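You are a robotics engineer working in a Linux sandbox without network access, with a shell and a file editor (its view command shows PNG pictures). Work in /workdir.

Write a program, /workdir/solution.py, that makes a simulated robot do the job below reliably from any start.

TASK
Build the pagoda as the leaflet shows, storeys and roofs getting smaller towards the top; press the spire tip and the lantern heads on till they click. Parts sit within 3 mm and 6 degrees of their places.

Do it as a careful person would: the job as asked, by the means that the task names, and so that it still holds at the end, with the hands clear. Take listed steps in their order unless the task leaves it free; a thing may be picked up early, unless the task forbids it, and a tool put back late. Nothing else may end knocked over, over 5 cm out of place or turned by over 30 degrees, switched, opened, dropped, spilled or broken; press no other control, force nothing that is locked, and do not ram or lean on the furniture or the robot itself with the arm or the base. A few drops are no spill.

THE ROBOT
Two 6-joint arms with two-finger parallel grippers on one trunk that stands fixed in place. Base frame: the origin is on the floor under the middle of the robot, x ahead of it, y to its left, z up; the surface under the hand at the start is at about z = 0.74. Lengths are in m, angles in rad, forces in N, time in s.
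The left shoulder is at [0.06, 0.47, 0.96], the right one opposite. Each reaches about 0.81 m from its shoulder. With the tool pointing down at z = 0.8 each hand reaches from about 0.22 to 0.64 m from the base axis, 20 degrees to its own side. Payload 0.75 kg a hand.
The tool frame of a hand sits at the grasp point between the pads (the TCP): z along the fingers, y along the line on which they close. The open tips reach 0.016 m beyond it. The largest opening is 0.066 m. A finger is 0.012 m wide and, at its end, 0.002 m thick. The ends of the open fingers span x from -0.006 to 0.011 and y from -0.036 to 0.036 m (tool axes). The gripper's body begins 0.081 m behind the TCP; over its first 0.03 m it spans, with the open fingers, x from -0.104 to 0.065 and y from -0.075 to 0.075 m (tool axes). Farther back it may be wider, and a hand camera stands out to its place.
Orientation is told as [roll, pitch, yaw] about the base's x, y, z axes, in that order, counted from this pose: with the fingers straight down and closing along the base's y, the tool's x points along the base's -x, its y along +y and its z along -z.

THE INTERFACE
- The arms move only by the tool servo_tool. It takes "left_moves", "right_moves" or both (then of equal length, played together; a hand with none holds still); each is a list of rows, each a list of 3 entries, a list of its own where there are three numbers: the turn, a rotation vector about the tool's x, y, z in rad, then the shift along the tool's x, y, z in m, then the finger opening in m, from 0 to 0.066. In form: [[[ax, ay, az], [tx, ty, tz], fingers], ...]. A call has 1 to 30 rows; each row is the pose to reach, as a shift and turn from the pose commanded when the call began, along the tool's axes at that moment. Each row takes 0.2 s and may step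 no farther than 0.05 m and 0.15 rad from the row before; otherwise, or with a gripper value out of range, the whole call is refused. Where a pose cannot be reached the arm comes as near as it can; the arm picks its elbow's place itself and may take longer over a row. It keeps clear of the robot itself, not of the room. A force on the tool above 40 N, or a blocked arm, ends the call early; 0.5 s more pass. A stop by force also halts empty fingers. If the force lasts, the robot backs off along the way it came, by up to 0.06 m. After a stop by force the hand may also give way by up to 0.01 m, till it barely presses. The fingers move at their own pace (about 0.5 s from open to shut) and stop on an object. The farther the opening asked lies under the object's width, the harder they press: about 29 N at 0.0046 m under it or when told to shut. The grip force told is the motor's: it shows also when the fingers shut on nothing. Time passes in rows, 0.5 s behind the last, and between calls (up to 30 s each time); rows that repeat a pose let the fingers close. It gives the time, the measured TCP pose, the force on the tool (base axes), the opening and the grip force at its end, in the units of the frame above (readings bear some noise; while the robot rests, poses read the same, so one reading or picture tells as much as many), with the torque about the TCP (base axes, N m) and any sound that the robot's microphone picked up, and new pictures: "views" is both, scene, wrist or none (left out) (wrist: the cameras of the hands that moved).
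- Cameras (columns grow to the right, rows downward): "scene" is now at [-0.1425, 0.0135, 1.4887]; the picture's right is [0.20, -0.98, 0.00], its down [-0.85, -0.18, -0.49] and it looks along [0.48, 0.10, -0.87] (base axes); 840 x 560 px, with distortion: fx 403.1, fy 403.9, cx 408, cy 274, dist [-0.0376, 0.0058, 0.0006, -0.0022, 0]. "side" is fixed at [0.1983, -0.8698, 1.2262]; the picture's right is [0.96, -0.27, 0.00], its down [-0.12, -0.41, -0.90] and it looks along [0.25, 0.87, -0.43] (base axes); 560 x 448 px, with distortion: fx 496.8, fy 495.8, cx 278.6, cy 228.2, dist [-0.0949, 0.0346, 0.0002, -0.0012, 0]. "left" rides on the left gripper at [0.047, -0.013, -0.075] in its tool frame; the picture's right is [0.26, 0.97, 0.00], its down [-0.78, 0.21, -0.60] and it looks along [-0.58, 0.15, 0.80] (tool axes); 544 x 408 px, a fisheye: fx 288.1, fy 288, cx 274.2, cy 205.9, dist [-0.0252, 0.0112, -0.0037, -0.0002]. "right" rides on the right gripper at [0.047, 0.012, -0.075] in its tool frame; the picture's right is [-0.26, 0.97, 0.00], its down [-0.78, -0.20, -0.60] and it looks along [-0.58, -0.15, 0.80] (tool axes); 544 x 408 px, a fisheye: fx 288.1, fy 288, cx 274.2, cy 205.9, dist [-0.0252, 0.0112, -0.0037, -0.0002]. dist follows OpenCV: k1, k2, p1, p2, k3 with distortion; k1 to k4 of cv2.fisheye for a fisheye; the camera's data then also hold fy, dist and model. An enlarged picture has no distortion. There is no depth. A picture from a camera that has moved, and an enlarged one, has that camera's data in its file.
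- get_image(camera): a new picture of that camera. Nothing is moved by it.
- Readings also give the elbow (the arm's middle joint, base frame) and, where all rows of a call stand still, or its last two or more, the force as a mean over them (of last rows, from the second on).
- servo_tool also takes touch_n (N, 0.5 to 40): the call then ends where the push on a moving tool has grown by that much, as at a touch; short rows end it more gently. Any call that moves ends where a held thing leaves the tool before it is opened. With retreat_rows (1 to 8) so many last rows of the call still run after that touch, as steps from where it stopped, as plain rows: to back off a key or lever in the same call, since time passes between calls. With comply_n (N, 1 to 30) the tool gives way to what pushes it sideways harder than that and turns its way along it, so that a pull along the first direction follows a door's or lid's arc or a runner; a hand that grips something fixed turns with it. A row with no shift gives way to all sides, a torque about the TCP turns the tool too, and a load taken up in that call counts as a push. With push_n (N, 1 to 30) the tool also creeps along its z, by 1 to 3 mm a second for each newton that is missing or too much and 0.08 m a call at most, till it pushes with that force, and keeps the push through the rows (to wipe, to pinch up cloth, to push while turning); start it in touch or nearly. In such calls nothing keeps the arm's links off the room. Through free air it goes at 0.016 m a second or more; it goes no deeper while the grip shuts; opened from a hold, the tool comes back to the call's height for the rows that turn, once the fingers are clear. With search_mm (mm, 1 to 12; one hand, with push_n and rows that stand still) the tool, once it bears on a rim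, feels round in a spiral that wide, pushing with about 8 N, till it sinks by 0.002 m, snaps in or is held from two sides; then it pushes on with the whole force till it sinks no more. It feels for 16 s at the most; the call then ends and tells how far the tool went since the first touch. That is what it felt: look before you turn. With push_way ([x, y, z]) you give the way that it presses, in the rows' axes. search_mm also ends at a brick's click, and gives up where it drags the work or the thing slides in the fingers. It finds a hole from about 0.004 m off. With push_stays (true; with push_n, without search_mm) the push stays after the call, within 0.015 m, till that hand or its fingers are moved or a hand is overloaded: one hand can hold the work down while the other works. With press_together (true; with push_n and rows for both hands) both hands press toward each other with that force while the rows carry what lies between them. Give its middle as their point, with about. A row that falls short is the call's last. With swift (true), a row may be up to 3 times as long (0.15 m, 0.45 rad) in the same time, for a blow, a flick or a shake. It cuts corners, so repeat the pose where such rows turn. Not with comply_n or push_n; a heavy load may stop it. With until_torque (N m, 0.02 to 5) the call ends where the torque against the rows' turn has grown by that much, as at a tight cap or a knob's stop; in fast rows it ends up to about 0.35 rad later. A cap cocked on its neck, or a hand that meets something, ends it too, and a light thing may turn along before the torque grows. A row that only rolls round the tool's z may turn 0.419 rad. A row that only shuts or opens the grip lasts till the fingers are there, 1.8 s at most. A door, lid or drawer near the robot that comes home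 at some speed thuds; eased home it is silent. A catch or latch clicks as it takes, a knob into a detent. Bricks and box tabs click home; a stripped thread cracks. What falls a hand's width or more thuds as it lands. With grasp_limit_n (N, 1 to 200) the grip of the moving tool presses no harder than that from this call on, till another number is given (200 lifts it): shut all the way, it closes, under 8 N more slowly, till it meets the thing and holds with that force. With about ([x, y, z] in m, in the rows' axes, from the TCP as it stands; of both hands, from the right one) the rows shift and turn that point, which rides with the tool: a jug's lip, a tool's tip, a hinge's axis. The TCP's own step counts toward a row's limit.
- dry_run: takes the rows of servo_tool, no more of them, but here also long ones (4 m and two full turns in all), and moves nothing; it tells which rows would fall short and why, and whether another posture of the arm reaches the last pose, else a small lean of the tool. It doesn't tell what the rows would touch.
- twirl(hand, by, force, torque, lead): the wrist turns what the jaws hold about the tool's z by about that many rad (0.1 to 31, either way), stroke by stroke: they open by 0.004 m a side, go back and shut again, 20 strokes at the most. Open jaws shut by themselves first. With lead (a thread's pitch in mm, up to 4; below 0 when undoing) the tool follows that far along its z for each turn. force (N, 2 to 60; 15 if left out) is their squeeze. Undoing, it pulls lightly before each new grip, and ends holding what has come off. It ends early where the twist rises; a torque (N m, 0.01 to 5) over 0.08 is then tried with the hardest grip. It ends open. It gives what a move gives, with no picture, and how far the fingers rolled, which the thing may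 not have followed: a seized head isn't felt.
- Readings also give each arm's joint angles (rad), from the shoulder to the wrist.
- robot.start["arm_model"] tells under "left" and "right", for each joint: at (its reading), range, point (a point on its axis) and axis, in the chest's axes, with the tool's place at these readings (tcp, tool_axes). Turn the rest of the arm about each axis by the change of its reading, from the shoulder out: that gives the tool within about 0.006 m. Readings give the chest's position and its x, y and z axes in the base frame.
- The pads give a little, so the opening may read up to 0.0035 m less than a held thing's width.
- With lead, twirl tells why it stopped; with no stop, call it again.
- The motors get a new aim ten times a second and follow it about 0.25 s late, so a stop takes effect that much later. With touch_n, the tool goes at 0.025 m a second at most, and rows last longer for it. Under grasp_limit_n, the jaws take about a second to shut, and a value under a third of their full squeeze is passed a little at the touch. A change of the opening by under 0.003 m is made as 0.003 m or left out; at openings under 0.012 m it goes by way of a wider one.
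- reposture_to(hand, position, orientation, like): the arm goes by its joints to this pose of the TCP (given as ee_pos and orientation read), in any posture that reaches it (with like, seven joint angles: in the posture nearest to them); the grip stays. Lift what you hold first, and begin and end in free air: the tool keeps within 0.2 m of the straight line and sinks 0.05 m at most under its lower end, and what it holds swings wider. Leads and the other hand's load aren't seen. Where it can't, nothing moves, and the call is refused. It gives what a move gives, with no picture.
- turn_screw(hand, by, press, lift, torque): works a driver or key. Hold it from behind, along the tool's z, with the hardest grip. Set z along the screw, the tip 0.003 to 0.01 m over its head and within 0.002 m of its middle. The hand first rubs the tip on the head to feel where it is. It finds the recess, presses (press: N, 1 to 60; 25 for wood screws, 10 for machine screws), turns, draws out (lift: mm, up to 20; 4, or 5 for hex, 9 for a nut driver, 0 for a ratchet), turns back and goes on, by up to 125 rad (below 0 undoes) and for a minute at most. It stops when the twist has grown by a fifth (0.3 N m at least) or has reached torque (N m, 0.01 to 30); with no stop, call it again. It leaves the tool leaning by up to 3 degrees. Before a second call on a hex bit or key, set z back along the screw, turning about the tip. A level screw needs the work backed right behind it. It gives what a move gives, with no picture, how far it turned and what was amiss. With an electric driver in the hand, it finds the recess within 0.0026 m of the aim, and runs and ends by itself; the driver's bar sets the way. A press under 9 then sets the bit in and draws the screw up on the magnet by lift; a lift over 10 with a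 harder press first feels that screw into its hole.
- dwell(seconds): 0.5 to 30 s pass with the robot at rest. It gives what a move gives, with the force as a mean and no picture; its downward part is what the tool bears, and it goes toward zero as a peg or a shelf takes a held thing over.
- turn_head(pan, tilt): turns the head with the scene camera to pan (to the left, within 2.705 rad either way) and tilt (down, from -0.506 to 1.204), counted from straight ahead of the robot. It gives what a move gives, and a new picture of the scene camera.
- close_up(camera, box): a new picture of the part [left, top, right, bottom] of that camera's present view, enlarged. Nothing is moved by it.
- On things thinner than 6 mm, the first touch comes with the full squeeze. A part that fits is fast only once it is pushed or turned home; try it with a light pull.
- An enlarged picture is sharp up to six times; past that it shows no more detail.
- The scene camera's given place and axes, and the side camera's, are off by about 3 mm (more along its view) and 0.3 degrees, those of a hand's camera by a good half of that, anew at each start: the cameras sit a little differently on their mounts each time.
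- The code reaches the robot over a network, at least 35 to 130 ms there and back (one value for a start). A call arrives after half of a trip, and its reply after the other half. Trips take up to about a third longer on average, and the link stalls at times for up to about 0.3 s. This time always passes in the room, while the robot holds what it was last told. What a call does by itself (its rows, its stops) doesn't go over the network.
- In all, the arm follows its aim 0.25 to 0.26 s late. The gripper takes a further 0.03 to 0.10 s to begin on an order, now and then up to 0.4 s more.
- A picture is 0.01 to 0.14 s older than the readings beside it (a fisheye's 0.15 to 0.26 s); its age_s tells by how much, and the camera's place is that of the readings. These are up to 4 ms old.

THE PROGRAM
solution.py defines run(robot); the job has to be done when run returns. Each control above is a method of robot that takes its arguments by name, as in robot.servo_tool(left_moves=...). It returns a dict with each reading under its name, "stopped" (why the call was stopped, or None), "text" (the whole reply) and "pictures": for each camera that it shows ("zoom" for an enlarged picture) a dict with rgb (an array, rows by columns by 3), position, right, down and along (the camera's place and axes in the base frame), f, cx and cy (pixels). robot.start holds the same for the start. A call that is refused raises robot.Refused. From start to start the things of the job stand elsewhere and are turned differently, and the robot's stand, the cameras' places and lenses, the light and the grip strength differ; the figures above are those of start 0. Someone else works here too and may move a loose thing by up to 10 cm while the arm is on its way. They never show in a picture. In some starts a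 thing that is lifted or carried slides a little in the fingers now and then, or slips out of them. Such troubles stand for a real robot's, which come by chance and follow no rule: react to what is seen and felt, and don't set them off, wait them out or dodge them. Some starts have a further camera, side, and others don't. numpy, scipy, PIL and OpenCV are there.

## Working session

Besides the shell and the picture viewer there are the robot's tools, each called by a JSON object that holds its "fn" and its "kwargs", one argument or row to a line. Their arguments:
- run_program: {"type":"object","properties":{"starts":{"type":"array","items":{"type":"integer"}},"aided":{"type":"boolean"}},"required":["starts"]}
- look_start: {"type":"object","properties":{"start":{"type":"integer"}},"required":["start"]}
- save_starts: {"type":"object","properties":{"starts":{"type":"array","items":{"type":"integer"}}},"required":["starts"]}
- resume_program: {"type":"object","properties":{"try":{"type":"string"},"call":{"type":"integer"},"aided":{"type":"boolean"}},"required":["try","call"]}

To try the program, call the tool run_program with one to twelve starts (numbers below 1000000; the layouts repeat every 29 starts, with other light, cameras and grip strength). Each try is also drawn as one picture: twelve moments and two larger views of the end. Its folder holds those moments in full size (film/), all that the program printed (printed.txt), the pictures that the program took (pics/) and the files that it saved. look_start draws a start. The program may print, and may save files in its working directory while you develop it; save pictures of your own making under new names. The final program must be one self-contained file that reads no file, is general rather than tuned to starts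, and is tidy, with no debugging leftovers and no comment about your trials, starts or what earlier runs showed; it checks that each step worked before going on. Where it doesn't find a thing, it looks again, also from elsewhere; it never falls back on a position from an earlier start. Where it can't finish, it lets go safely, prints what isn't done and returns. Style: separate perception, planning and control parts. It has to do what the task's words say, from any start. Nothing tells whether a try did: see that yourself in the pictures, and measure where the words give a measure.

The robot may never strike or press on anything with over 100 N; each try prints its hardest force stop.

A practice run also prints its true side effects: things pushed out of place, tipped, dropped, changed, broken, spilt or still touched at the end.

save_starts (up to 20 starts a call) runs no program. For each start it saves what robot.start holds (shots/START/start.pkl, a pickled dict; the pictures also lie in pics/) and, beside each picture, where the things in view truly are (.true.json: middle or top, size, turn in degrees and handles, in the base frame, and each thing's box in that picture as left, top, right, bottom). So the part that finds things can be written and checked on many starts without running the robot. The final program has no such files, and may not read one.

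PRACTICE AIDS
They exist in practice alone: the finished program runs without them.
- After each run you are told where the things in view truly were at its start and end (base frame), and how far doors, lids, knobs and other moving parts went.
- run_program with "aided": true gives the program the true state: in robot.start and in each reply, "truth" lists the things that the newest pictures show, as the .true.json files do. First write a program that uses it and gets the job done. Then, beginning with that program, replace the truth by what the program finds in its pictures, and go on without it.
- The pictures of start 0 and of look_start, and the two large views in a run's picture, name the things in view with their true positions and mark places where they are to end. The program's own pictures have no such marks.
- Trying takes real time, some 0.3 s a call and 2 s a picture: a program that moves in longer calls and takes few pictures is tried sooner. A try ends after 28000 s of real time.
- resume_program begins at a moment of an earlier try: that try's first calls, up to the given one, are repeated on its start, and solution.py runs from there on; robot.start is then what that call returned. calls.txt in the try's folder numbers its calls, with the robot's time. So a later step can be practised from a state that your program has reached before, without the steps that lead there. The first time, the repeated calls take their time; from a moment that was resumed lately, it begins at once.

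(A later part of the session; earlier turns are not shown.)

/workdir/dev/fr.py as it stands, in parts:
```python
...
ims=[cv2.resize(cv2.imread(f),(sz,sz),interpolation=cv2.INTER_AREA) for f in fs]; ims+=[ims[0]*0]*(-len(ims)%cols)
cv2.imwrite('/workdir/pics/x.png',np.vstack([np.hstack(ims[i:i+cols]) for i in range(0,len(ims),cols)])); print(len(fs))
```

View /workdir/runs/047_start320/film.png

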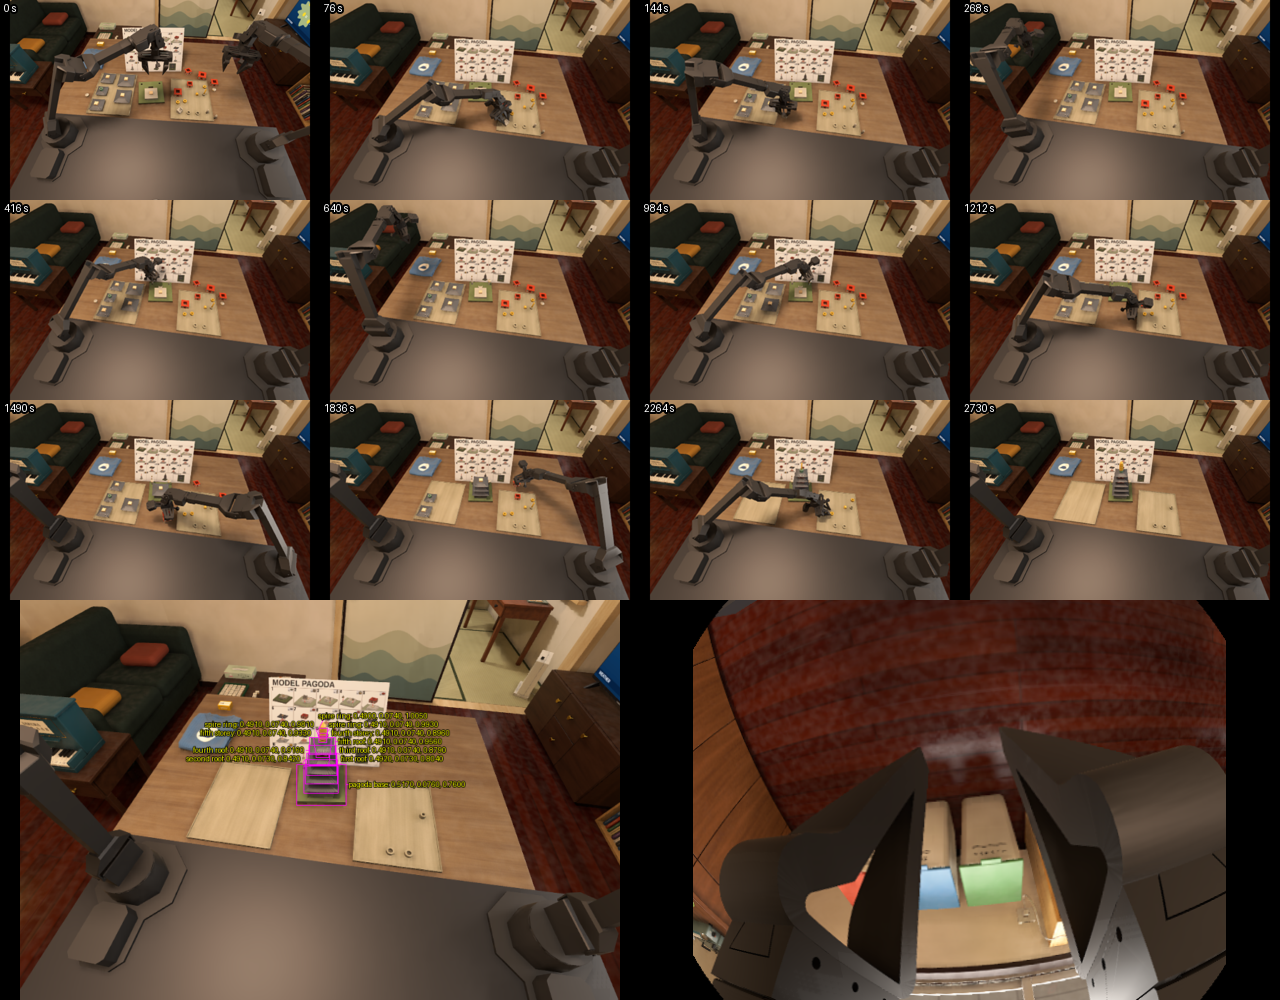

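```bash
cd /workdir && cat src/s6_job.py
```

```text
# ======================================================================================================
# The job
# ======================================================================================================

EVERYTHING = sum(SEARCH_ORDER, ())
MOST_FAILURES, MOST_TURNS = 9, 32
ENGAGED = 0.0073  # at this height above its seat, a part that clicks is past the chamfer of its pin
BUCKLING = 15 * DEG  # pressed at a greater lean, such a part levers its support out of the socket


def leeway(kind, across, upright):
    """How exactly a part is to be placed, along and about the base's axes."""
    return np.array([across * MM, across * MM, upright * MM, DEG, DEG, (4 if kind.folds == ROUND else 0.5) * DEG])


class Builder:
    """Works through the leaflet: finds each part, brings it to its seat, and checks that it sits."""

    def __init__(self, robot):
        self.rig = Rig(robot)
        self.world, self.arms, self.steps = self.rig.world, self.rig.arms, leaflet_steps()
        self.failures, self.turns = Counter(), Counter()
        self.tried, self.waiting = set(), {}
        self.unsure, self.regrip, self.skew = False, False, 0.0

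    def build(self):
        self.attempt(self.begin)
        while self.next_step():
            while step := self.next_step():
                self.turns[step.part] += 1
                if not self.attempt(self.advance, step):
                    self.failures[step.part] += 1
                    self.regrip = True
                if self.unsure or self.rig.thudded:
                    self.attempt(self.recover)
            self.attempt(self.recover)

    def attempt(self, action, *arguments):
        try:
            action(*arguments)
        except Trouble as trouble:
            print(f"Trouble: {trouble}.")
            self.unsure = True
            return False
        return True

    def next_step(self):
        """The first step that is neither done, nor given up, nor behind one that was."""
        blocked = set()
        for step in self.steps:
            if step.part not in self.world.seated:
                if (self.failures[step.part] < MOST_FAILURES and self.turns[step.part] < MOST_TURNS
                        and step.below not in blocked):
                    return step
                blocked.add(step.part)
        return None

    def finish(self):
        """Lets go of what is still held, clears the hands away and tells how the job stands."""
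        for side in SIDES:
            self.attempt(self.let_go, side)
            self.attempt(self.park, side)
        undone = [step.part for step in self.steps if step.part not in self.world.seated]
        print("Not done: " + ", ".join(undone) + "." if undone else "The pagoda is built.")

    # ---- Looking ----

    def begin(self):
        for side in SIDES:
            self.world.calibrate(self.rig.views[side])
            self.arms[side].relax()
            self.park(side)
        picture = self.rig.call("turn_head", pan=0.15, tilt=0.9)["pictures"]["scene"]
        self.world.belief.local["scene"] = given_pose(picture)
        self.rig.views["scene"] = View("scene", picture)
        self.world.find_table(self.rig.views["scene"])
        self.world.detect(self.rig.views["scene"], ["base", "leaflet"])
        self.survey()

    def park(self, side):
        """Takes an arm out of the way; one that holds a part waits over the place it took it from."""
        goal = self.waiting[side] if self.world.held(side) else PARKED[side]
        if abs(self.world.joints(side) - goal).max() > 0.15:
            self.arms[side].travel(goal)

    def survey(self):
        """Checks all things in an enlarged picture of the table, and searches for those that have gone."""
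        world = self.world
        (near, right), (far, left) = world.table
        corners = np.array([[x, y, TABLE] for x in (near, min(far, near + 0.65)) for y in (right, left)])
        view = self.rig.close_up("scene", corners, 3, 2)
        if "base" in world.things and not world.observe(view, "base", doubtful=True):
            world.relocate_base(view)
        unseen = self.take_stock(view, set(world.seated))
        if unseen and (self.tried - world.things).isdisjoint(ROOFS + STOREYS):
            self.take_stock(view, set())
        self.unsure = self.rig.thudded = False

    def take_stock(self, view, spared):
        """Finds missing things anew. Returns the spared ones that seem missing, as a fallen part may just hide them."""
        world = self.world
        for _ in range(6):
            missing = world.update(view)[1]
            gone = self.forget(missing - spared)
            for step in self.steps:
                if step.part in self.tried - world.things and {"base", step.below} <= world.things:
                    pin = mouth(world, step) if step.clicks else None
                    if world.suppose(view, step.part, raised(seat_pose(world, step), 0.003), pin):
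                        self.judge(step)
            if not gone:
                break
        world.detect(view, EVERYTHING)
        return missing & spared

    def forget(self, missing):
        """Drops the missing things from the world, but none that is held or bears another."""
        bearing = {name for step in self.steps if self.world.mounted(step.part) for name in (step.support, step.below)}
        gone = missing - bearing - {"base"} - {self.world.held(side) for side in SIDES}
        self.world.things -= gone
        self.world.seated -= gone
        return gone

    def recover(self):
        for side, arm in self.arms.items():
            name = self.world.held(side)
            arm.relax()
            if name and not self.holds(side, name):
                self.give_up_hold(arm, name)
            self.park(side)
        self.survey()

    def give_up_hold(self, arm, name):
        """A part has slipped. If the fingers have caught some end of it, they set it back; else they rise from it."""
        try:
            if self.world.opening[arm.side] > 0.002:
                self.set_back(arm, name)
        finally:
            self.world.belief.attach(name, None)
            self.world.things.remove(name)
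            self.skew = 0.0
        arm.line(raised(arm.tool, HOVER))

    def search(self, step):
        """Looks for a part from above with the hands' cameras, on its seat as well as on the table."""
        world, name = self.world, step.part
        around = world.pose(name if name in world.belief.slot else "scene")[:3, 3]
        for count, (side, tool) in enumerate(lookouts(world, around)[:12], 1):
            self.failures[name] += count % 5 == 0
            self.park(SIDES[side == "left"])
            self.arms[side].grip = 0.066
            self.arms[side].travel(inverse(side, tool))
            view = self.rig.picture(side)
            world.update(view)
            world.detect(view, [name, "base"])
            if {name, "base"} <= world.things:
                return
        world.mirages.clear()
        raise Trouble(f"the {name} can't be found")

    def look(self, side, *needed):
        """Looks with a hand's camera. A needed part that lies otherwise than believed is taken in as it lies."""
        world, view = self.world, self.rig.picture(side)
        seen, missing = world.update(view, doubtful=needed)
        self.unsure |= any(world.loose(name) and name not in FIXTURES for name in missing)
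        for name in sorted(set(needed) - seen):
            if world.loose(name) and name != "base" and not world.reconsider(view, name):
                world.dismiss(name)
            raise Trouble(f"the {name} isn't as it was")

    def look_closely(self, side, name, below, pin=None):
        """An enlarged look at a small part and at what lies under it. On a pin, the part may lean far over."""
        world, kind = self.world, kind_of(name)
        if kind.shape.radius < 0.035:
            points = np.vstack([apply(raised(world.pose(name), -drop), kind.shape.corners) for drop in (0, below)])
            view = self.rig.close_up(side, points)
            world.update(view, doubtful={name} - world.seated)
            if kind.knob and pin is not None:
                world.reconsider(view, name, pin)

    def holds(self, side, name):
        kind = kind_of(name)
        return -0.004 - kind.narrowing < self.world.opening[side] - kind.width < 0.002 + 0.04 * abs(self.skew)

    # ---- Handling ----

    def advance(self, step):
        """Does the next thing that brings a part nearer to its seat."""
        world, name = self.world, step.part
        self.rig.task = name
        for side in SIDES:
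            if world.held(side) not in (None, name):
                return self.let_go(side)
        if not {name, "base"} <= world.things:
            return self.search(step)
        if name in self.tried and step.clicks and world.loose(name) and self.on_pin(step):
            world.belief.attach(name, "base")
        if world.mounted(name):
            askew = self.misfit(step)[2] > BUCKLING and name not in self.rig.clicked
            hold = righting_hold(world, step) if askew else None
            return self.straighten(step, hold) if hold else self.press_home(step)
        route = plan(world, self.steps, step, wary=self.failures[name] > 0 if world.loose(name) else self.regrip)
        if route:
            return self.follow(route)
        if world.loose(name):
            world.dismiss(name)
            self.failures[name] += 1
            return self.search(step)
        for side in SIDES:
            self.let_go(side)
        raise Trouble(f"no grip brings the {name} to its seat")

    def follow(self, route):
        take, put, last = route.first_leg()
        self.park(SIDES[put.side == "left"])
        if last and not take:
            return self.mount(route.step, put)
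        try:
            return self.pick(route, take) if take else self.put_down(route.name, put)
        except Trouble:
            self.world.failed_holds.append(take or put)
            raise

    def pick(self, route, hold):
        """Takes a part up. A makeshift grip isn't good enough to mount with, nor one on a tumbled part that clicks."""
        world, arm, name, kind = self.world, self.arms[hold.side], route.name, route.kind
        tumbled = all(abs(rest[2, 2] - world.pose(name)[2, 2]) > 0.3 for rest in kind.rests[:kind.usual])
        if self.take_hold(name, hold, route.skew):
            self.regrip = route.makeshift or bool(tumbled and kind.knob)
            way = way_out(world, arm.side)
            self.waiting[arm.side] = inverse(arm.side, way[-1])
            arm.line(*way)
            if route.skew:
                world.belief.loosen(name, world.on_floor(name, 3, 3, 1, 2, 2, abs(route.skew) / DEG))
                self.look(arm.side, name)

    def take_hold(self, name, hold, skew=0.0):
        """Closes the fingers on a part, unless it turns out to lie otherwise. Tells whether it is held."""
        world, arm, kind = self.world, self.arms[hold.side], kind_of(name)
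        grip = invert(world.pose(name)) @ hold.pose @ hold.grip

        def tool(back):
            return world.pose(name) @ grip @ shift(z=-back)

        back = standoff(kind, grip)
        arm.grip = hold.opening
        arm.travel(inverse(arm.side, tool(back)))
        for _ in range(3):
            self.look(arm.side, name)
            if self.failures[name] and world.reconsider(self.rig.views[arm.side], name):
                return False
            if norm(arm.error(tool(back), PINCH)[:3]) < 0.008:
                break
            arm.line(tool(back))
        above = back - 0.026
        arm.line(tool(above + 0.008))
        self.look(arm.side, name)
        arm.approach(tool(above), PINCH, tool(0)[:3, 2], leeway(kind, 1.0, 2.0))
        for _ in range(3):
            arm.step(arm.reading_for(tool(0)))
            if (abs(arm.error(tool(0), PINCH)) < leeway(kind, 1.5, 1.2) * [1, 1, 1, 2, 2, 3]).all():
                break
        arm.relax()
        arm.fingers(*np.arange(hold.opening - 0.004, kind.width - 0.005, -0.004), 0, 0)
        self.skew = skew
        if not self.holds(arm.side, name):
            self.skew = 0.0
            arm.fingers(hold.opening)
            arm.line(tool(back))
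            raise Trouble(f"the fingers didn't close on the {name}")
        world.grasp(arm.side, name, grip)
        self.rig.clicked.discard(name)
        self.waiting[arm.side] = inverse(arm.side, raised(arm.tool, HOVER))
        return True

    def release(self, arm, name, opening):
        grip, self.skew = invert(self.world.belief.local[name]), 0.0
        arm.relax()
        self.world.belief.attach(name, None)
        arm.fingers(*np.arange(self.world.opening[arm.side] + 0.001, opening, 0.004), opening)
        arm.line(arm.tool @ shift(z=-standoff(kind_of(name), grip)), stride=0.006)

    def let_go(self, side):
        """Sets a held part down on a free place or, failing that, where it was taken from."""
        arm, name = self.arms[side], self.world.held(side)
        for step in self.steps:
            if step.part == name:
                route = Route(self.world, step, aside=True, wary=True)
                if not (route.legs and self.attempt(self.follow, route)) and self.world.held(side):
                    self.set_back(arm, name)

    def set_back(self, arm, name):
        self.park(arm.side)
        arm.lower(raised(arm.tool, -2 * HOVER), PINCH, TOUCH)
        self.release(arm, name, min(self.world.opening[arm.side] + 0.008, 0.066))

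    def put_down(self, name, hold):
        """Sets the held part on the floor. A roof that is stood on its edge topples onto its foot."""
        world, arm = self.world, self.arms[hold.side]
        pose = hold.pose @ hold.grip @ world.belief.local[name]

        def tool(height):
            return raised(pose, height) @ invert(world.belief.local[name])

        arm.travel(inverse(arm.side, tool(HOVER)))
        if self.attempt(self.look, arm.side, name):
            arm.line(tool(0.007))
        arm.lower(tool(-0.008), PINCH, TOUCH)
        self.release(arm, name, hold.opening)
        world.rest_on_floor(name)
        topples = name in ROOFS and pose[2, 2] < 0.5
        self.unsure |= self.regrip or topples
        if not topples:
            self.look(arm.side, name)

    def mount(self, step, hold):
        """Sets the held part into or onto its seat and lets go. Each attempt aims a little farther along a spiral."""
        world, arm, name, kind = self.world, self.arms[hold.side], step.part, kind_of(step.part)
        turn, outward = hold.grip @ world.belief.local[name], -step.slant * world.pose("base")[:3, 1]

        def tool(height, aside=(0, 0)):
            way = np.r_[aside, height] + outward * max(0, height - step.depth - 0.002)
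            return shift(*way) @ seat_pose(world, step) @ turn @ invert(world.belief.local[name])

        self.tried.add(name)
        self.loosen_pin(step)
        hover, rim, caught = step.depth + 0.02, step.depth - 0.0005, False
        arm.travel(inverse(arm.side, viewpoint(world, self.rig.views[arm.side], tool(hover), step)))
        self.look(arm.side, name, step.below)
        self.look_closely(arm.side, step.support, 0)
        arm.line(tool(hover), tool(step.depth + 0.01))
        for attempt in range(8):
            self.look(arm.side, name)
            self.look_closely(arm.side, name, 0.02)
            pivoted = norm(arm.error(tool(0), PINCH)[3:])
            if pivoted > 20 * DEG:
                break
            if pivoted > 6 * DEG and not caught:
                arm.line(tool(step.depth + 0.012))
                continue
            foot, spiral = world.belief.local[name][:3, 3], np.array([np.cos(2.4 * attempt), np.sin(2.4 * attempt)])
            lean, plumb = lean_offset(world, step), plumb_offset(world, step)
            aside = lean + 0.4 * plumb + 0.45 * MM * np.sqrt(attempt) * spiral
            if caught:
                # A part that may be on its pin stays low: lifted farther, it would pull its support out.
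                arm.step(arm.reading_for(tool(step.depth + 0.002, aside)))
            else:
                arm.approach(tool(step.depth + (0.0045 if step.clicks else 0.002), aside), foot,
                             -(UP + outward) / norm(UP + outward), leeway(kind, 0.4, 1))
            if step.clicks:
                reached = arm.lower(tool(-0.004, aside), foot, 7, 0.003, rim + 0.004) - 0.004
                caught |= reached < rim
                inside = (reached < ENGAGED
                          and self.push_on(arm, step, tool(MM, aside - lean)) > (0.85 - 0.035 * attempt) * PIN_INSIDE)
            elif inside := arm.lower(tool(step.depth - 0.0055, aside), foot, 7) < 0.0015:
                arm.lower(tool(0.0, aside - lean + 0.6 * plumb), foot, 7)
            if inside:
                self.release(arm, name, hold.opening)
                return self.check_seat(arm.side, step)
            arm.step(arm.reading_for(raised(arm.tool, 0.004 if step.clicks else 0.008)))
        arm.line(raised(arm.tool, 0.02))
        raise Trouble(f"the {name} doesn't go on")

    def push_on(self, arm, step, goal):
        """Pushes a held part onto its pin, harder if it hardly holds there. Tells how deep the pin is inside."""
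        world, name = self.world, step.part
        for force in (SLIPPING, SLIPPING + 3, SLIPPING + 6):
            self.attempt(arm.press, goal, world.belief.local[name][:3, 3], force)
            if name in self.rig.clicked:
                return step.depth
            world.belief.loosen(name, world.in_hand(name, 1, 0.2, 1, 1, 3, 1))
            self.look_closely(arm.side, name, 0.01, mouth(world, step))
            depth = spot(invert(world.pose(name)), mouth(world, step))[2]
            if not 0.5 < depth / PIN_INSIDE < 1.1 or self.misfit(step)[2] > BUCKLING / 2:
                break
        return depth

    def straighten(self, step, hold):
        """Takes a part that leans far over on its pin, turns it upright there and pushes it on anew."""
        world, arm, name = self.world, self.arms[hold.side], step.part

        def tool():
            return righted_pose(world, step) @ invert(world.belief.local[name])

        self.park(SIDES[hold.side == "left"])
        if self.take_hold(name, hold):
            arm.line(tool())
            self.loosen_pin(step)
            self.attempt(self.look, arm.side, name)
            self.look_closely(arm.side, name, 0.01, mouth(world, step))
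            arm.line(tool())
            self.push_on(arm, step, raised(tool(), PIN_INSIDE + MM - step.depth))
            self.release(arm, name, hold.opening)
            self.check_seat(arm.side, step)

    def check_seat(self, side, step):
        world, name = self.world, step.part
        world.belief.attach(name, "base")
        self.loosen_pin(step)
        if name in self.rig.clicked:
            world.belief.local[name] = invert(world.pose("base")) @ seat_pose(world, step)
        world.belief.loosen(name, spread(1, 1, 1 if name in self.rig.clicked else 2, 3, 3, 1))
        seen = world.update(self.rig.picture(side), doubtful=[name])[0]
        if name not in seen and not world.reconsider(self.rig.views[side], name):
            world.things.remove(name)
            raise Trouble(f"the {name} isn't on its seat")
        self.look_closely(side, name, 0, mouth(world, step))
        self.judge(step)
        if not world.mounted(name):
            raise Trouble(f"the {name} doesn't sit right")

    def misfit(self, step):
        """How far a part is aside of and above its seat, and by what angle it leans."""
        pose = invert(seat_pose(self.world, step)) @ self.world.pose(step.part)
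        return norm(pose[:2, 3]), pose[2, 3], np.arccos(min(pose[2, 2], 1))

    def on_pin(self, step):
        aside, height, tilt = self.misfit(step)
        return aside < 0.012 and -0.004 < height < step.depth + 0.001 and tilt < 45 * DEG

    def judge(self, step):
        """Takes a part as seated, as still to be pressed, or as one that has to be set in anew.

        What is threaded far onto a pin can neither lean nor stand aside, so its height counts most.
        """
        name, clicked, (aside, height, tilt) = step.part, step.part in self.rig.clicked, self.misfit(step)
        share = 0.75 if self.failures[name] < 2 else 1.0
        if step.depth > 0.02:
            aside, tilt = aside / 2, tilt / 2
        if (max(height / 0.004, tilt / (6 * DEG)) < share and aside < 0.003 * (share if step.clicks else 1)
                and (clicked or not step.clicks)):
            self.take_as_seated(step)
        elif not (step.clicks and self.on_pin(step)):
            self.world.belief.attach(name, None)

    def take_as_seated(self, step):
        seat, quantum = seat_pose(self.world, step), 2 * np.pi / kind_of(step.part).folds
        turn = invert(seat) @ self.world.pose(step.part)
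        yaw = round(np.arctan2(turn[1, 0], turn[0, 0]) / quantum) * quantum
        self.world.seat(step.part, step.support, seat @ spin(2, yaw))

    def loosen_pin(self, step):
        """A post or the spire may have come to lean any way within its play, and all that sits on it goes along."""
        for other in self.steps if kind_of(step.support).folds == ROUND else ():
            if other.part in self.world.seated and step.support in (other.part, other.support):
                self.take_as_seated(other)

    def press_home(self, step):
        """Takes the knob of a part on its pin between the fingers, which sets it straight, and presses on it."""
        world, name = self.world, step.part
        holds = pressing_holds(world, step)
        if not holds:
            raise Trouble(f"no hand can press on the {name}")
        hold = holds[self.failures[name] // 2 % len(holds)]
        arm = self.arms[hold.side]

        def tool(height):
            return raised(pressing_pose(world, step), height) @ hold.grip

        self.park(SIDES[hold.side == "left"])
        arm.grip = hold.opening
        arm.travel(inverse(arm.side, tool(0.022)))
        self.look(arm.side, name)
        self.look_closely(arm.side, name, 0.01, mouth(world, step))
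        arm.line(tool(0.009))
        point = spot(invert(hold.grip), (kind_of(name).knob + 1) * MM * UP)
        arm.approach(tool(0), point, -UP, leeway(kind_of(name), 0.6, 1))
        arm.relax()
        arm.fingers(0.016, 0.011, 0.0065, 0.0065)
        goal = shift(*seat_pose(world, step)[:3, 3] - 0.003 * UP) @ hold.grip
        along = np.cross(goal[:3, 1], UP)
        astray = (tool(0) - goal)[:3, 3] @ along
        self.attempt(arm.press, shift(*along * (astray - np.clip(astray, -MM, MM))) @ goal, point, HARDEST)
        arm.relax()
        arm.fingers(0.011, 0.015, hold.opening)
        arm.line(raised(arm.tool, 0.025), stride=0.006)
        self.check_seat(arm.side, step)
        if name not in world.seated:
            raise Trouble(f"the {name} " + ("leans" if name in self.rig.clicked else "didn't click"))


def run(robot):
    builder = Builder(robot)
    try:
        builder.build()
    finally:
        builder.finish()
```

```bash
cd /workdir && cat dev/common.py | head -40; cat dev/lk.py; ls runs/047_start320/pics | grep png | sort -n | tr '\n' ' ' | sed 's/.png//g' | cut -c1-4200
```

```text
import pickle,sys,time,glob,os
for f in sorted(glob.glob('/workdir/src/s[0-9]_*.py')): exec(compile(open(f).read(),f,'exec'))
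np.set_printoptions(precision=3,suppress=True,linewidth=180)
def readpose(r,h):
    M=shift(*r[h+'_ee_pos']); M[:3,:3]=Rotation.from_euler('xyz',r[h+'_orientation']).as_matrix(); return M@TOOL_DOWN
def parked_world(s):
    st=pickle.load(open(f'/workdir/shots/{s%29}/start.pkl','rb'))
    w=World({h:(readpose(st,h),given_pose(st['pictures'][h])) for h in SIDES}); w.scores={}
    for h,sg in (('left',1),('right',-1)):
        w.read_arm(h,inverse(h,shift(.1,.78*sg,1.1)@spin(2,1.45*sg)@TOOL_DOWN),.066)
    return w
def overlay(w,view,names=None,scale=1,label=True,gamma=1):
    im=cv2.resize((255*(view.rgb.clip(0,255)/255)**gamma).astype(np.uint8),None,fx=scale,fy=scale,interpolation=cv2.INTER_CUBIC)
    for n in (names or sorted(w.things)):
        sh=kind_of(n).shape; M=w.belief.relative(view.camera,n)[0]
        o=Outline(view,sh,M,w.screens(view,spot(M,sh.centre),sh.radius,[n]))
        for p in (o.pixels+.5)*scale-.5: cv2.circle(im,tuple(int(x*16) for x in p),14,(0,255,255),-1,cv2.LINE_AA,4)
        if label and len(o): cv2.putText(im,n,tuple(int(x*scale) for x in o.pixels.min(0)),0,.5,(255,255,255),1,cv2.LINE_AA)
    return im
def load_survey(s):
    d=pickle.load(open(f'../runs/010_start{s}/survey.pkl','rb')); w=parked_world(s)
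    w.belief.__dict__,w.things=pickle.load(open(f'w{s}.pkl','rb'))
    return d,w,View('scene',mosaic(d['tiles']))
def crop(w,v,name=None,point=None,half=50,scale=4,names=None,dots=True):
    p=v.pixels(spot(w.belief.relative(v.camera,name)[0],kind_of(name).shape.centre) if point is None else spot(invert(w.pose(v.camera)),np.array(point)))
    x,y=(p-half).astype(int); A=np.array([[scale,0,-scale*x+(scale-1)/2],[0,scale,-scale*y+(scale-1)/2]],float)
    im=cv2.warpAffine(v.rgb.clip(0,255).astype(np.uint8),A,(2*half*scale,)*2,flags=cv2.INTER_CUBIC)
    for n in (names or ([name] if name else sorted(w.things))) if dots else ():
        sh=kind_of(n).shape; M=w.belief.relative(v.camera,n)[0]
        o=Outline(v,sh,M,w.screens(v,spot(M,sh.centre),sh.radius,[n]))
        for q in o.pixels@A[:,:2]+A[:,2]: cv2.circle(im,tuple(int(x*16) for x in q),20,(0,255,255),-1,cv2.LINE_AA,4)
    return im
def save(ims,cols,name='x'):
    h=max(i.shape[0] for i in ims); wd=max(i.shape[1] for i in ims)
    ims=[np.pad(i,((0,h-i.shape[0]),(0,wd-i.shape[1]),(0,0))) for i in ims]; ims+=[ims[0]*0]*(-len(ims)%cols)
    cv2.imwrite(f'/workdir/pics/{name}.png',np.vstack([np.hstack(ims[i:i+cols]) for i in range(0,len(ims),cols)])[:,:,::-1])
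TN={'pagoda base':'base','stone stairs':'stairs','spire':'spire','spire ring':'ring'}
for i,o in enumerate('first second third fourth fifth'.split()): TN[o+' storey']=f'storey {i+1}'; TN[o+' roof']=f'roof {i+1}'
def errors(w,truth):
    out={}
# lk.py run cols look[:name[:half[:dots]]] ...
exec(open('/workdir/dev/common.py').read())
ims=[]
for a in sys.argv[3:]:
    p=a.split(':'); w,v,d=load_look(sys.argv[1],int(p[0]))
    if len(p)>1 and p[1]:
        half=int(p[2]) if len(p)>2 else 68; im=crop(w,v,p[1].replace('_',' '),half=half,scale=max(1,round(272/half)),names=sorted(w.things),dots=len(p)<4)
    else: im=overlay(w,v,label=False,names=['base'] if len(p)>3 else None) if len(p)<4 else v.rgb.astype(np.uint8)
    cv2.putText(im,p[0],(5,20),0,.7,(255,255,0),2); ims.append(im)
save(ims,int(sys.argv[2]))
000_left 000_right 000_scene 000_side 010_scene 011_zoom 012_zoom 013_zoom 014_zoom 015_zoom 016_zoom 022_left 024_left 037_left 047_left 049_left 052_left 065_left 072_zoom 073_zoom 074_zoom 075_zoom 076_zoom 077_zoom 080_left 089_left 095_zoom 096_zoom 097_zoom 098_zoom 099_zoom 100_zoom 104_left 106_left 120_left 122_left 123_zoom 138_left 139_zoom 146_right 149_right 151_right 163_right 165_right 166_zoom 178_right 179_zoom 182_right 185_right 195_right 203_right 210_left 212_left 224_left 226_left 227_zoom 241_left 242_zoom 246_left 248_left 262_left 263_zoom 265_left 266_zoom 280_left 281_zoom 301_zoom 305_left 306_zoom 308_left 309_zoom 344_left 345_zoom 351_zoom 352_zoom 353_zoom 354_zoom 355_zoom 356_zoom 361_left 362_zoom 410_left 411_zoom 418_zoom 419_zoom 420_zoom 421_zoom 422_zoom 423_zoom 427_left 428_zoom 481_left 482_zoom 488_zoom 489_zoom 490_zoom 491_zoom 492_zoom 493_zoom 498_left 499_zoom 532_left 539_zoom 540_zoom 541_zoom 542_zoom 543_zoom 544_zoom 548_left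 549_zoom 590_left 591_zoom 597_zoom 598_zoom 599_zoom 600_zoom 601_zoom 602_zoom 607_left 608_zoom 642_left 643_zoom 650_zoom 651_zoom 652_zoom 653_zoom 654_zoom 655_zoom 659_left 660_zoom 684_left 686_zoom 692_zoom 693_zoom 694_zoom 695_zoom 696_zoom 697_zoom 701_left 702_zoom 727_left 728_zoom 734_zoom 735_zoom 736_zoom 737_zoom 738_zoom 739_zoom 743_left 744_zoom 768_left 769_zoom 775_zoom 776_zoom 777_zoom 778_zoom 779_zoom 780_zoom 783_right 785_right 797_right 804_right 810_left 812_left 823_left 824_zoom 826_left 827_zoom 854_left 855_zoom 860_right 862_right 873_right 881_right 887_left 889_left 903_zoom 904_zoom 905_zoom 906_zoom 907_zoom 908_zoom 912_left 914_left 923_left 925_left 936_left 938_left 940_left 952_left 954_left 965_left 971_right 973_right 985_right 993_right 1000_left 1002_left 1012_left 1014_left 1030_left 1043_left 1046_left 1048_left 1059_left 1061_left 1078_left 1085_right 1087_right 1101_right 1108_right 1115_left 1117_left 1135_left 1137_left 1138_zoom 1150_left 1151_zoom 1153_left 1155_left 1166_left 1167_zoom 1169_left 1180_left 1186_right 1188_right 1199_right 1207_right 1213_left 1215_left 1226_left 1228_left 1229_zoom 1249_left 1250_zoom 1252_left 1254_left 1256_left 1267_left 1268_zoom 1270_left 1287_left 1292_right 1294_right 1307_right 1314_right 1321_left 1323_left 1334_left 1336_left 1337_zoom 1350_left 1351_zoom 1354_left 1356_left 1365_left 1366_zoom 1368_left 1384_left 1389_right 1391_right 1401_right 1403_right 1404_zoom 1420_right 1421_zoom 1428_left 1431_left 1441_left 1442_zoom 1444_left 1445_zoom 1465_left 1466_zoom 1470_left 1472_left 1487_left 1488_zoom 1490_left 1491_zoom 1516_left 1517_zoom 1523_right 1525_right 1534_right 1542_right 1549_left 1551_left 1563_left 1564_zoom 1566_left 1567_zoom 1585_left 1586_zoom 1593_right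 1595_right 1606_right 1607_zoom 1609_right 1610_zoom 1632_zoom 1641_zoom 1652_zoom 1656_right 1657_zoom 1662_left 1663_zoom 1693_left 1694_zoom 1699_zoom 1700_zoom 1701_zoom 1702_zoom 1703_zoom 1704_zoom 
```

```bash
cd /workdir && cat > dev/sheet.py <<'EOF'
# sheet.py RUN cols width name... -> pics/x.png
import sys,cv2,numpy as np,glob
run,cols,wd=sys.argv[1],int(sys.argv[2]),int(sys.argv[3]); ims=[]
for n in sys.argv[4:]:
    f=glob.glob(f'/workdir/runs/{run}/pics/{int(n):03d}_*.png')[0]; im=cv2.imread(f)
    s=wd/max(im.shape[:2]); im=cv2.resize(im,None,fx=s,fy=s,interpolation=cv2.INTER_AREA)
    im=(255*(im/255.)**0.8).astype(np.uint8)
    cv2.putText(im,n,(4,18),0,.6,(0,255,255),2,cv2.LINE_AA); ims.append(im)
h=max(i.shape[0] for i in ims); w=max(i.shape[1] for i in ims)
ims=[np.pad(i,((0,h-i.shape[0]),(0,w-i.shape[1]),(0,0))) for i in ims]; ims+=[ims[0]*0]*(-len(ims)%cols)
cv2.imwrite('/workdir/pics/x.png',np.vstack([np.hstack(ims[i:i+cols]) for i in range(0,len(ims),cols)]))
EOF
python dev/sheet.py 047_start320 5 320 263 266 281 301 306 309 345 362 411 428 482 499 532 549 591 608 643 686 728 769
```

```text
(no output)
```

View /workdir/pics/x.png

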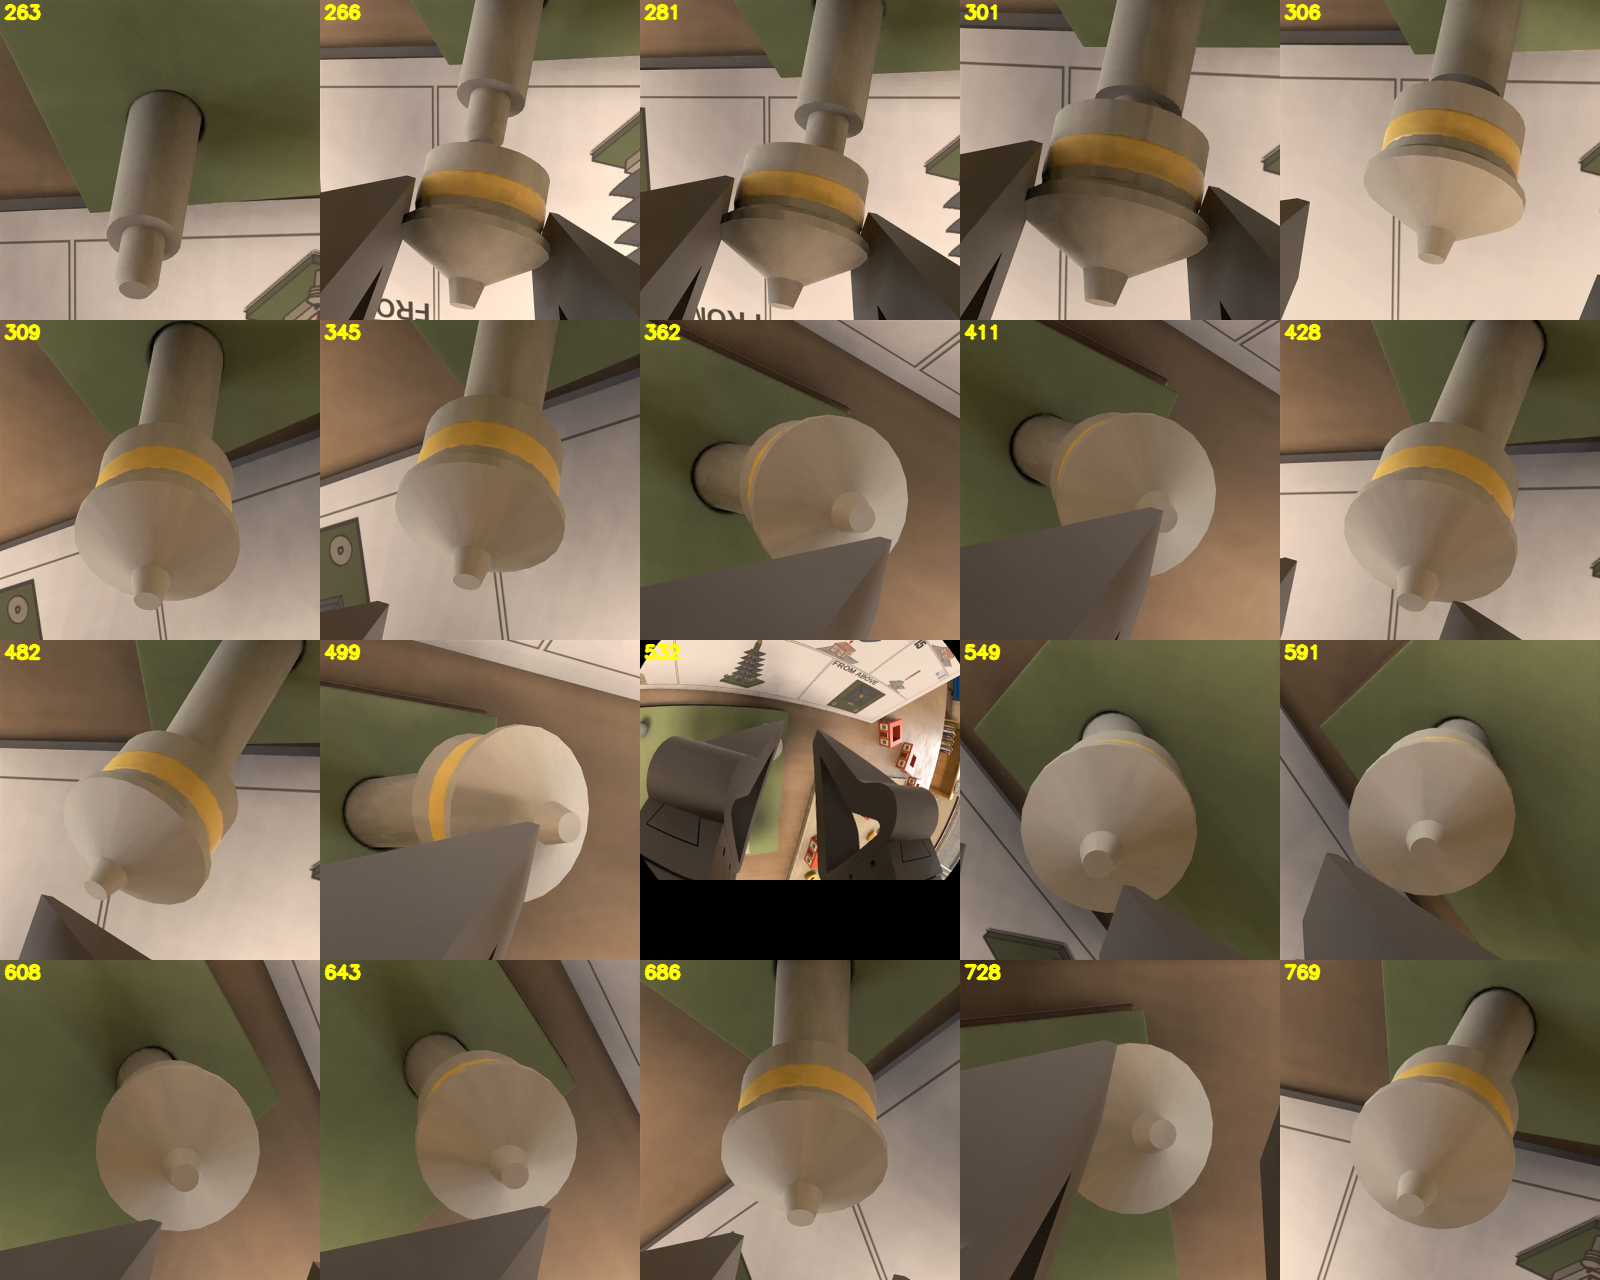

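```bash
cd /workdir && cat src/s5_control.py
```

```text
# ======================================================================================================
# Control
# ======================================================================================================

# How far each joint stays behind its aim after turning forwards, and backwards; refined while the arm works.
USUAL_LAG = np.array([[-5, 7, 4, -3, -3, -4], [5, 35, 14, 3, 2, 4]]) * 1e-3
STICKING = np.array([1.5, 1.0, 2.0, 3.0, 2.5, 4.0]) * 1e-3
RUN_UPS = np.array(list(itertools.product((-1, 1), repeat=6))) * np.array([8, 12, 10, 16, 18, 16]) * 1e-3
JOINT_STIFFNESS = np.array([70.0, 265.0, 227.0, 45.0, 65.0, 20.0])
STEERING = np.array([0.05, 0.15, 0.15, 1.0, 1.0, 0.0])  # small corrections are left to the wrist, which sticks least
# Forces: a touch, one that sets a part square, the most that a grip holds against, the most that is used.
TOUCH, SQUARING, SLIPPING, HARDEST = 5.5, 14.0, 12.5, 33.0


class Trouble(Exception):
    """Something isn't as believed. The cure is to back off and look again."""


def read_pose(reply, side):
    pose = shift(*reply[f"{side}_ee_pos"])
    pose[:3, :3] = Rotation.from_euler("xyz", reply[f"{side}_orientation"]).as_matrix()
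    return pose @ TOOL_DOWN


class Arm:
    """Moves one arm. Its joints stick, so each is aimed beyond its goal by the lag it has in that direction."""

    def __init__(self, rig, side):
        self.rig, self.side, self.world = rig, side, rig.world
        self.aim, self.grip = self.reading, 0.066
        self.lags, self.backwards = USUAL_LAG.copy(), np.zeros(6, int)

    @property
    def reading(self):
        return self.world.belief.readings[self.side]

    @property
    def tool(self):
        return self.world.pose(f"{self.side} hand")

    @property
    def force(self):
        """How hard the tool presses down; about 2 N of it are the joints' friction."""
        return self.rig.forces[self.side][2]

    @property
    def lag(self):
        return self.lags[self.backwards, range(6)]

    def reading_for(self, tool):
        belief = self.world.belief
        return inverse(self.side, tool @ invert(belief.local[f"{self.side} hand"])) - belief.offsets[self.side]

    def jacobian(self, point):
        return arm_jacobian(self.side, self.reading + self.world.belief.offsets[self.side], spot(self.tool, point))

    def error(self, goal, point):
        """The way from the tool to a goal, for a point on the tool, in the base's axes."""
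        return np.r_[spot(goal, point) - spot(self.tool, point), untwist(goal @ invert(self.tool))[3:]]

    def send(self, aims, grips=(), rests=2):
        """Plays joint aims, then finger openings, then rows at rest."""
        aims = list(densify(self.side, [self.aim, *aims], 0.035, 0.12)[1:])
        rows = [(aim, self.grip) for aim in aims] + [((aims or [self.aim])[-1], grip) for grip in grips]
        rows += rows[-1:] * rests
        for first in range(0, len(rows), 24):
            chunk, origin = rows[first:first + 24], invert(forward(self.side, self.aim))
            steps = [untwist(origin @ forward(self.side, aim)).tolist() for aim, _ in chunk]
            moves = [[step[3:], step[:3], float(grip)] for step, (_, grip) in zip(steps, chunk)]
            reply = self.rig.call("servo_tool", views="none", **{f"{self.side}_moves": moves})
            self.aim, self.grip = chunk[-1]
            self.heed(reply)

    def set_aim(self, aim):
        """A short move by the joints, which is more exact than rows are."""
        pose = forward(self.side, aim) @ TOOL_DOWN
        reply = self.rig.call("reposture_to", hand=self.side, position=pose[:3, 3].tolist(),
                              orientation=Rotation.from_matrix(pose[:3, :3]).as_euler("xyz").tolist(),
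                              like=self.rig.joint_angles[self.side])
        self.aim = aim
        self.heed(reply)

    def heed(self, reply):
        """A stop is trouble, unless it only tells that empty fingers have come off something they pressed on."""
        reason = reply["stopped"] or "out of reach" * ("out of reach" in reply["text"])
        if reason:
            self.aim = self.reading
            if self.world.held(self.side) or "left the tool" not in reason:
                raise Trouble(f"the {self.side} arm was stopped: {reason}")

    def aims_along(self, path):
        """Aims that lead through joint readings; a joint that turns back first takes up its slack."""
        aims, before, moved = [], self.reading, np.zeros(6, bool)
        for goal in path:
            moving = abs(goal - before) > STICKING
            self.backwards = np.where(moving, goal < before, self.backwards)
            if not aims:
                aims.append(self.aim + 0.8 * moving * (before - self.lag - self.aim))
            before, moved = np.where(moving, goal, before), moved | moving
            aims.append(np.where(moved, before - self.lag, self.aim))
        return aims

    def travel(self, goal):
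        """Goes to joint angles by a way that is clear."""
        way = transit(self.world, self.side, goal, self.grip)
        if way is None:
            raise Trouble(f"the {self.side} arm has no clear way")
        self.send(self.aims_along(self.reading_for(forward(self.side, densify(self.side, way, 0.03, 0.1)[1:]))))

    def line(self, *goals, stride=0.008):
        """Goes in straight lines."""
        poses = [self.tool]
        for goal in goals:
            start = poses[-1]
            way = untwist(invert(start) @ goal)
            count = int(max(norm(way[:3]) / stride, norm(way[3:]) / 0.05)) + 1
            poses += [start @ twist(way * (k + 1) / count) for k in range(count)]
        self.send(self.aims_along(self.reading_for(np.array(poses[1:]))))

    def fingers(self, *openings):
        self.send([], openings, rests=1)

    def step(self, goal, learning=0.0):
        """A short move to joint readings; in free air it can teach the lags."""
        moving = abs(goal - self.reading) > STICKING
        self.set_aim(self.aims_along([goal])[-1])
        if learning and self.force > 2 * TOUCH:
            raise Trouble(f"the {self.side} hand has met something")
        self.lags[self.backwards, range(6)] += learning * moving * (self.reading - goal)
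        self.lags = np.clip(self.lags, USUAL_LAG - 0.025, USUAL_LAG + 0.025)

    def approach(self, goal, point, onward, leeway):
        """Brings a point on the tool to its goal, ready to go on in the direction onward.

        Joints that slide come to rest more evenly than joints that are nudged, so each trial takes a run-up.
        The first stops short, as the lags aren't known yet. A tool that has overshot isn't drawn back.
        """
        target, short = (self.reading_for(shift(*-way * onward) @ goal) for way in (0, 0.003))
        astray = norm(RUN_UPS @ self.jacobian(point)[:3].T - 0.009 * onward, axis=1)
        run_up = RUN_UPS[np.argmin(astray + 1.3 * np.maximum(0, np.sign(RUN_UPS) * (short - target)).sum(1))]
        self.step(short - run_up, 0.5)
        self.step(short, 0.9)
        for trial in range(6):
            if trial or norm(np.cross(self.error(goal, point)[:3], onward)) > 1.5 * leeway[0]:
                self.step(target - run_up, 0.5)
            self.step(target, 0.5)
            error = self.error(goal, point)
            if (abs(error) < leeway * (1 + 0.25 * trial)).all() or error[:3] @ onward < -0.002:
                break

    def bear_down(self, goal, point, force):
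        """Adds this much downward force at a point on the tool, and steers that point over its goal."""
        reach, aside = self.jacobian(point)[:3], self.error(goal, point)[:3] * [1, 1, 0]
        steering = STEERING * (np.linalg.pinv(reach * STEERING) @ aside) * min(0.6, 2 * MM / norm(aside))
        self.set_aim(self.aim + steering - force * reach[2] / JOINT_STIFFNESS)

    def lower(self, goal, point, firm, stride=0.004, rim=np.inf):
        """Goes down to the goal in short steps, or until something bears a firm push. Tells how far above it ends.

        While the point is higher above its goal than a rim, it also ends where the point skids aside.
        """
        height, stuck = -self.error(goal, point)[2], 0
        while height > 1.2 * MM and stuck < 7 and self.force < firm + (0 if stuck else 4):
            if self.force > TOUCH:
                self.bear_down(goal, point, 2.5)
            else:
                self.step(self.reading_for(raised(goal, max(height - stride, 0) - stuck * MM)))
            before, height = height, -self.error(goal, point)[2]
            stuck = stuck + 1 if before - height < MM else 0
            if stuck and height > rim and norm(self.error(goal, point)[:2]) > 2 * MM:
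                break
        return height

    def press(self, goal, point, most):
        """Pushes down towards the goal, harder and harder until it clicks, then on to set the part square.

        The push grows only while the point is over its goal. It ends if the point slips aside or sinks too deep.
        """
        held_firm, nearest = 0, np.inf
        for _ in range(40):
            error, clicked = self.error(goal, point), self.rig.task in self.rig.clicked
            aside, firm = norm(error[:2]), self.force > (SQUARING if clicked else most)
            held_firm, nearest = held_firm + firm, min(nearest, aside)
            if held_firm > 2 or aside > nearest + 0.005 or error[2] > 0.003 * clicked:
                break
            self.bear_down(goal, point, 0.0 if firm or aside > 1.2 * MM else 3.0)
        for _ in range(8):
            if self.force > 1.5 * TOUCH:
                self.bear_down(goal, point, -min(0.4 * self.force, 7.0))

    def relax(self):
        """Takes the load off the joints without moving."""
        self.set_aim(self.reading - self.lags.mean(0))


class Rig:
    """The robot, with the world as its readings and pictures tell it. A click counts for the part named by task."""

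    def __init__(self, robot):
        self.robot, start = robot, robot.start
        self.joint_angles, self.forces = {}, {}
        self.task, self.clicked, self.thudded = None, set(), False
        self.world = World({side: (read_pose(start, side), given_pose(start["pictures"][side])) for side in SIDES})
        self.take(start)
        self.arms = {side: Arm(self, side) for side in SIDES}
        self.views = {side: View(side, start["pictures"][side]) for side in SIDES}

    def take(self, reply):
        for side in SIDES:
            if f"{side}_ee_pos" in reply:
                self.world.read_arm(side, inverse(side, read_pose(reply, side)), reply[f"{side}_grip_width"])
                self.joint_angles[side] = list(reply[f"{side}_joint angles"])
                self.forces[side] = reply[f"{side}_ft_force"]
        heard = reply["text"].partition("heard:")[2].partition("\n")[0]
        if "click" in heard or "snap" in heard:
            self.clicked.add(self.task)
        self.thudded |= "thud" in heard
        return reply

    def call(self, control, **arguments):
        try:
            return self.take(getattr(self.robot, control)(**arguments))
        except self.robot.Refused as refusal:
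            raise Trouble(f"{control} was refused: {refusal}") from refusal

    def picture(self, camera):
        self.views[camera] = View(camera, self.call("get_image", camera=camera)["pictures"][camera])
        return self.views[camera]

    def close_up(self, camera, points, columns=1, rows=1):
        """An enlarged picture, in so many tiles, of the part of a camera's view that holds these points."""
        wide = self.views[camera]
        pixels = np.clip(wide.pixels(apply(invert(self.world.pose(camera)), points)), 0, wide.size)
        low, high, count = pixels.min(0), pixels.max(0), np.array([columns, rows])
        aspect = np.array([1.0, 2 / 3 if camera == "scene" else 1.0])
        size = np.minimum(aspect * max(100, (((high - low) / count + 12) / aspect).max()), wide.size)
        tiles = []
        for index in itertools.product(range(columns), range(rows)):
            corner = np.clip(low + (high - low) * (np.array(index) + 0.5) / count - size / 2, 0, wide.size - size)
            box = [int(value) for value in np.r_[corner, corner + size]]
            tiles.append(self.call("close_up", camera=camera, box=box)["pictures"]["zoom"])
        return View(camera, mosaic(tiles))
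```

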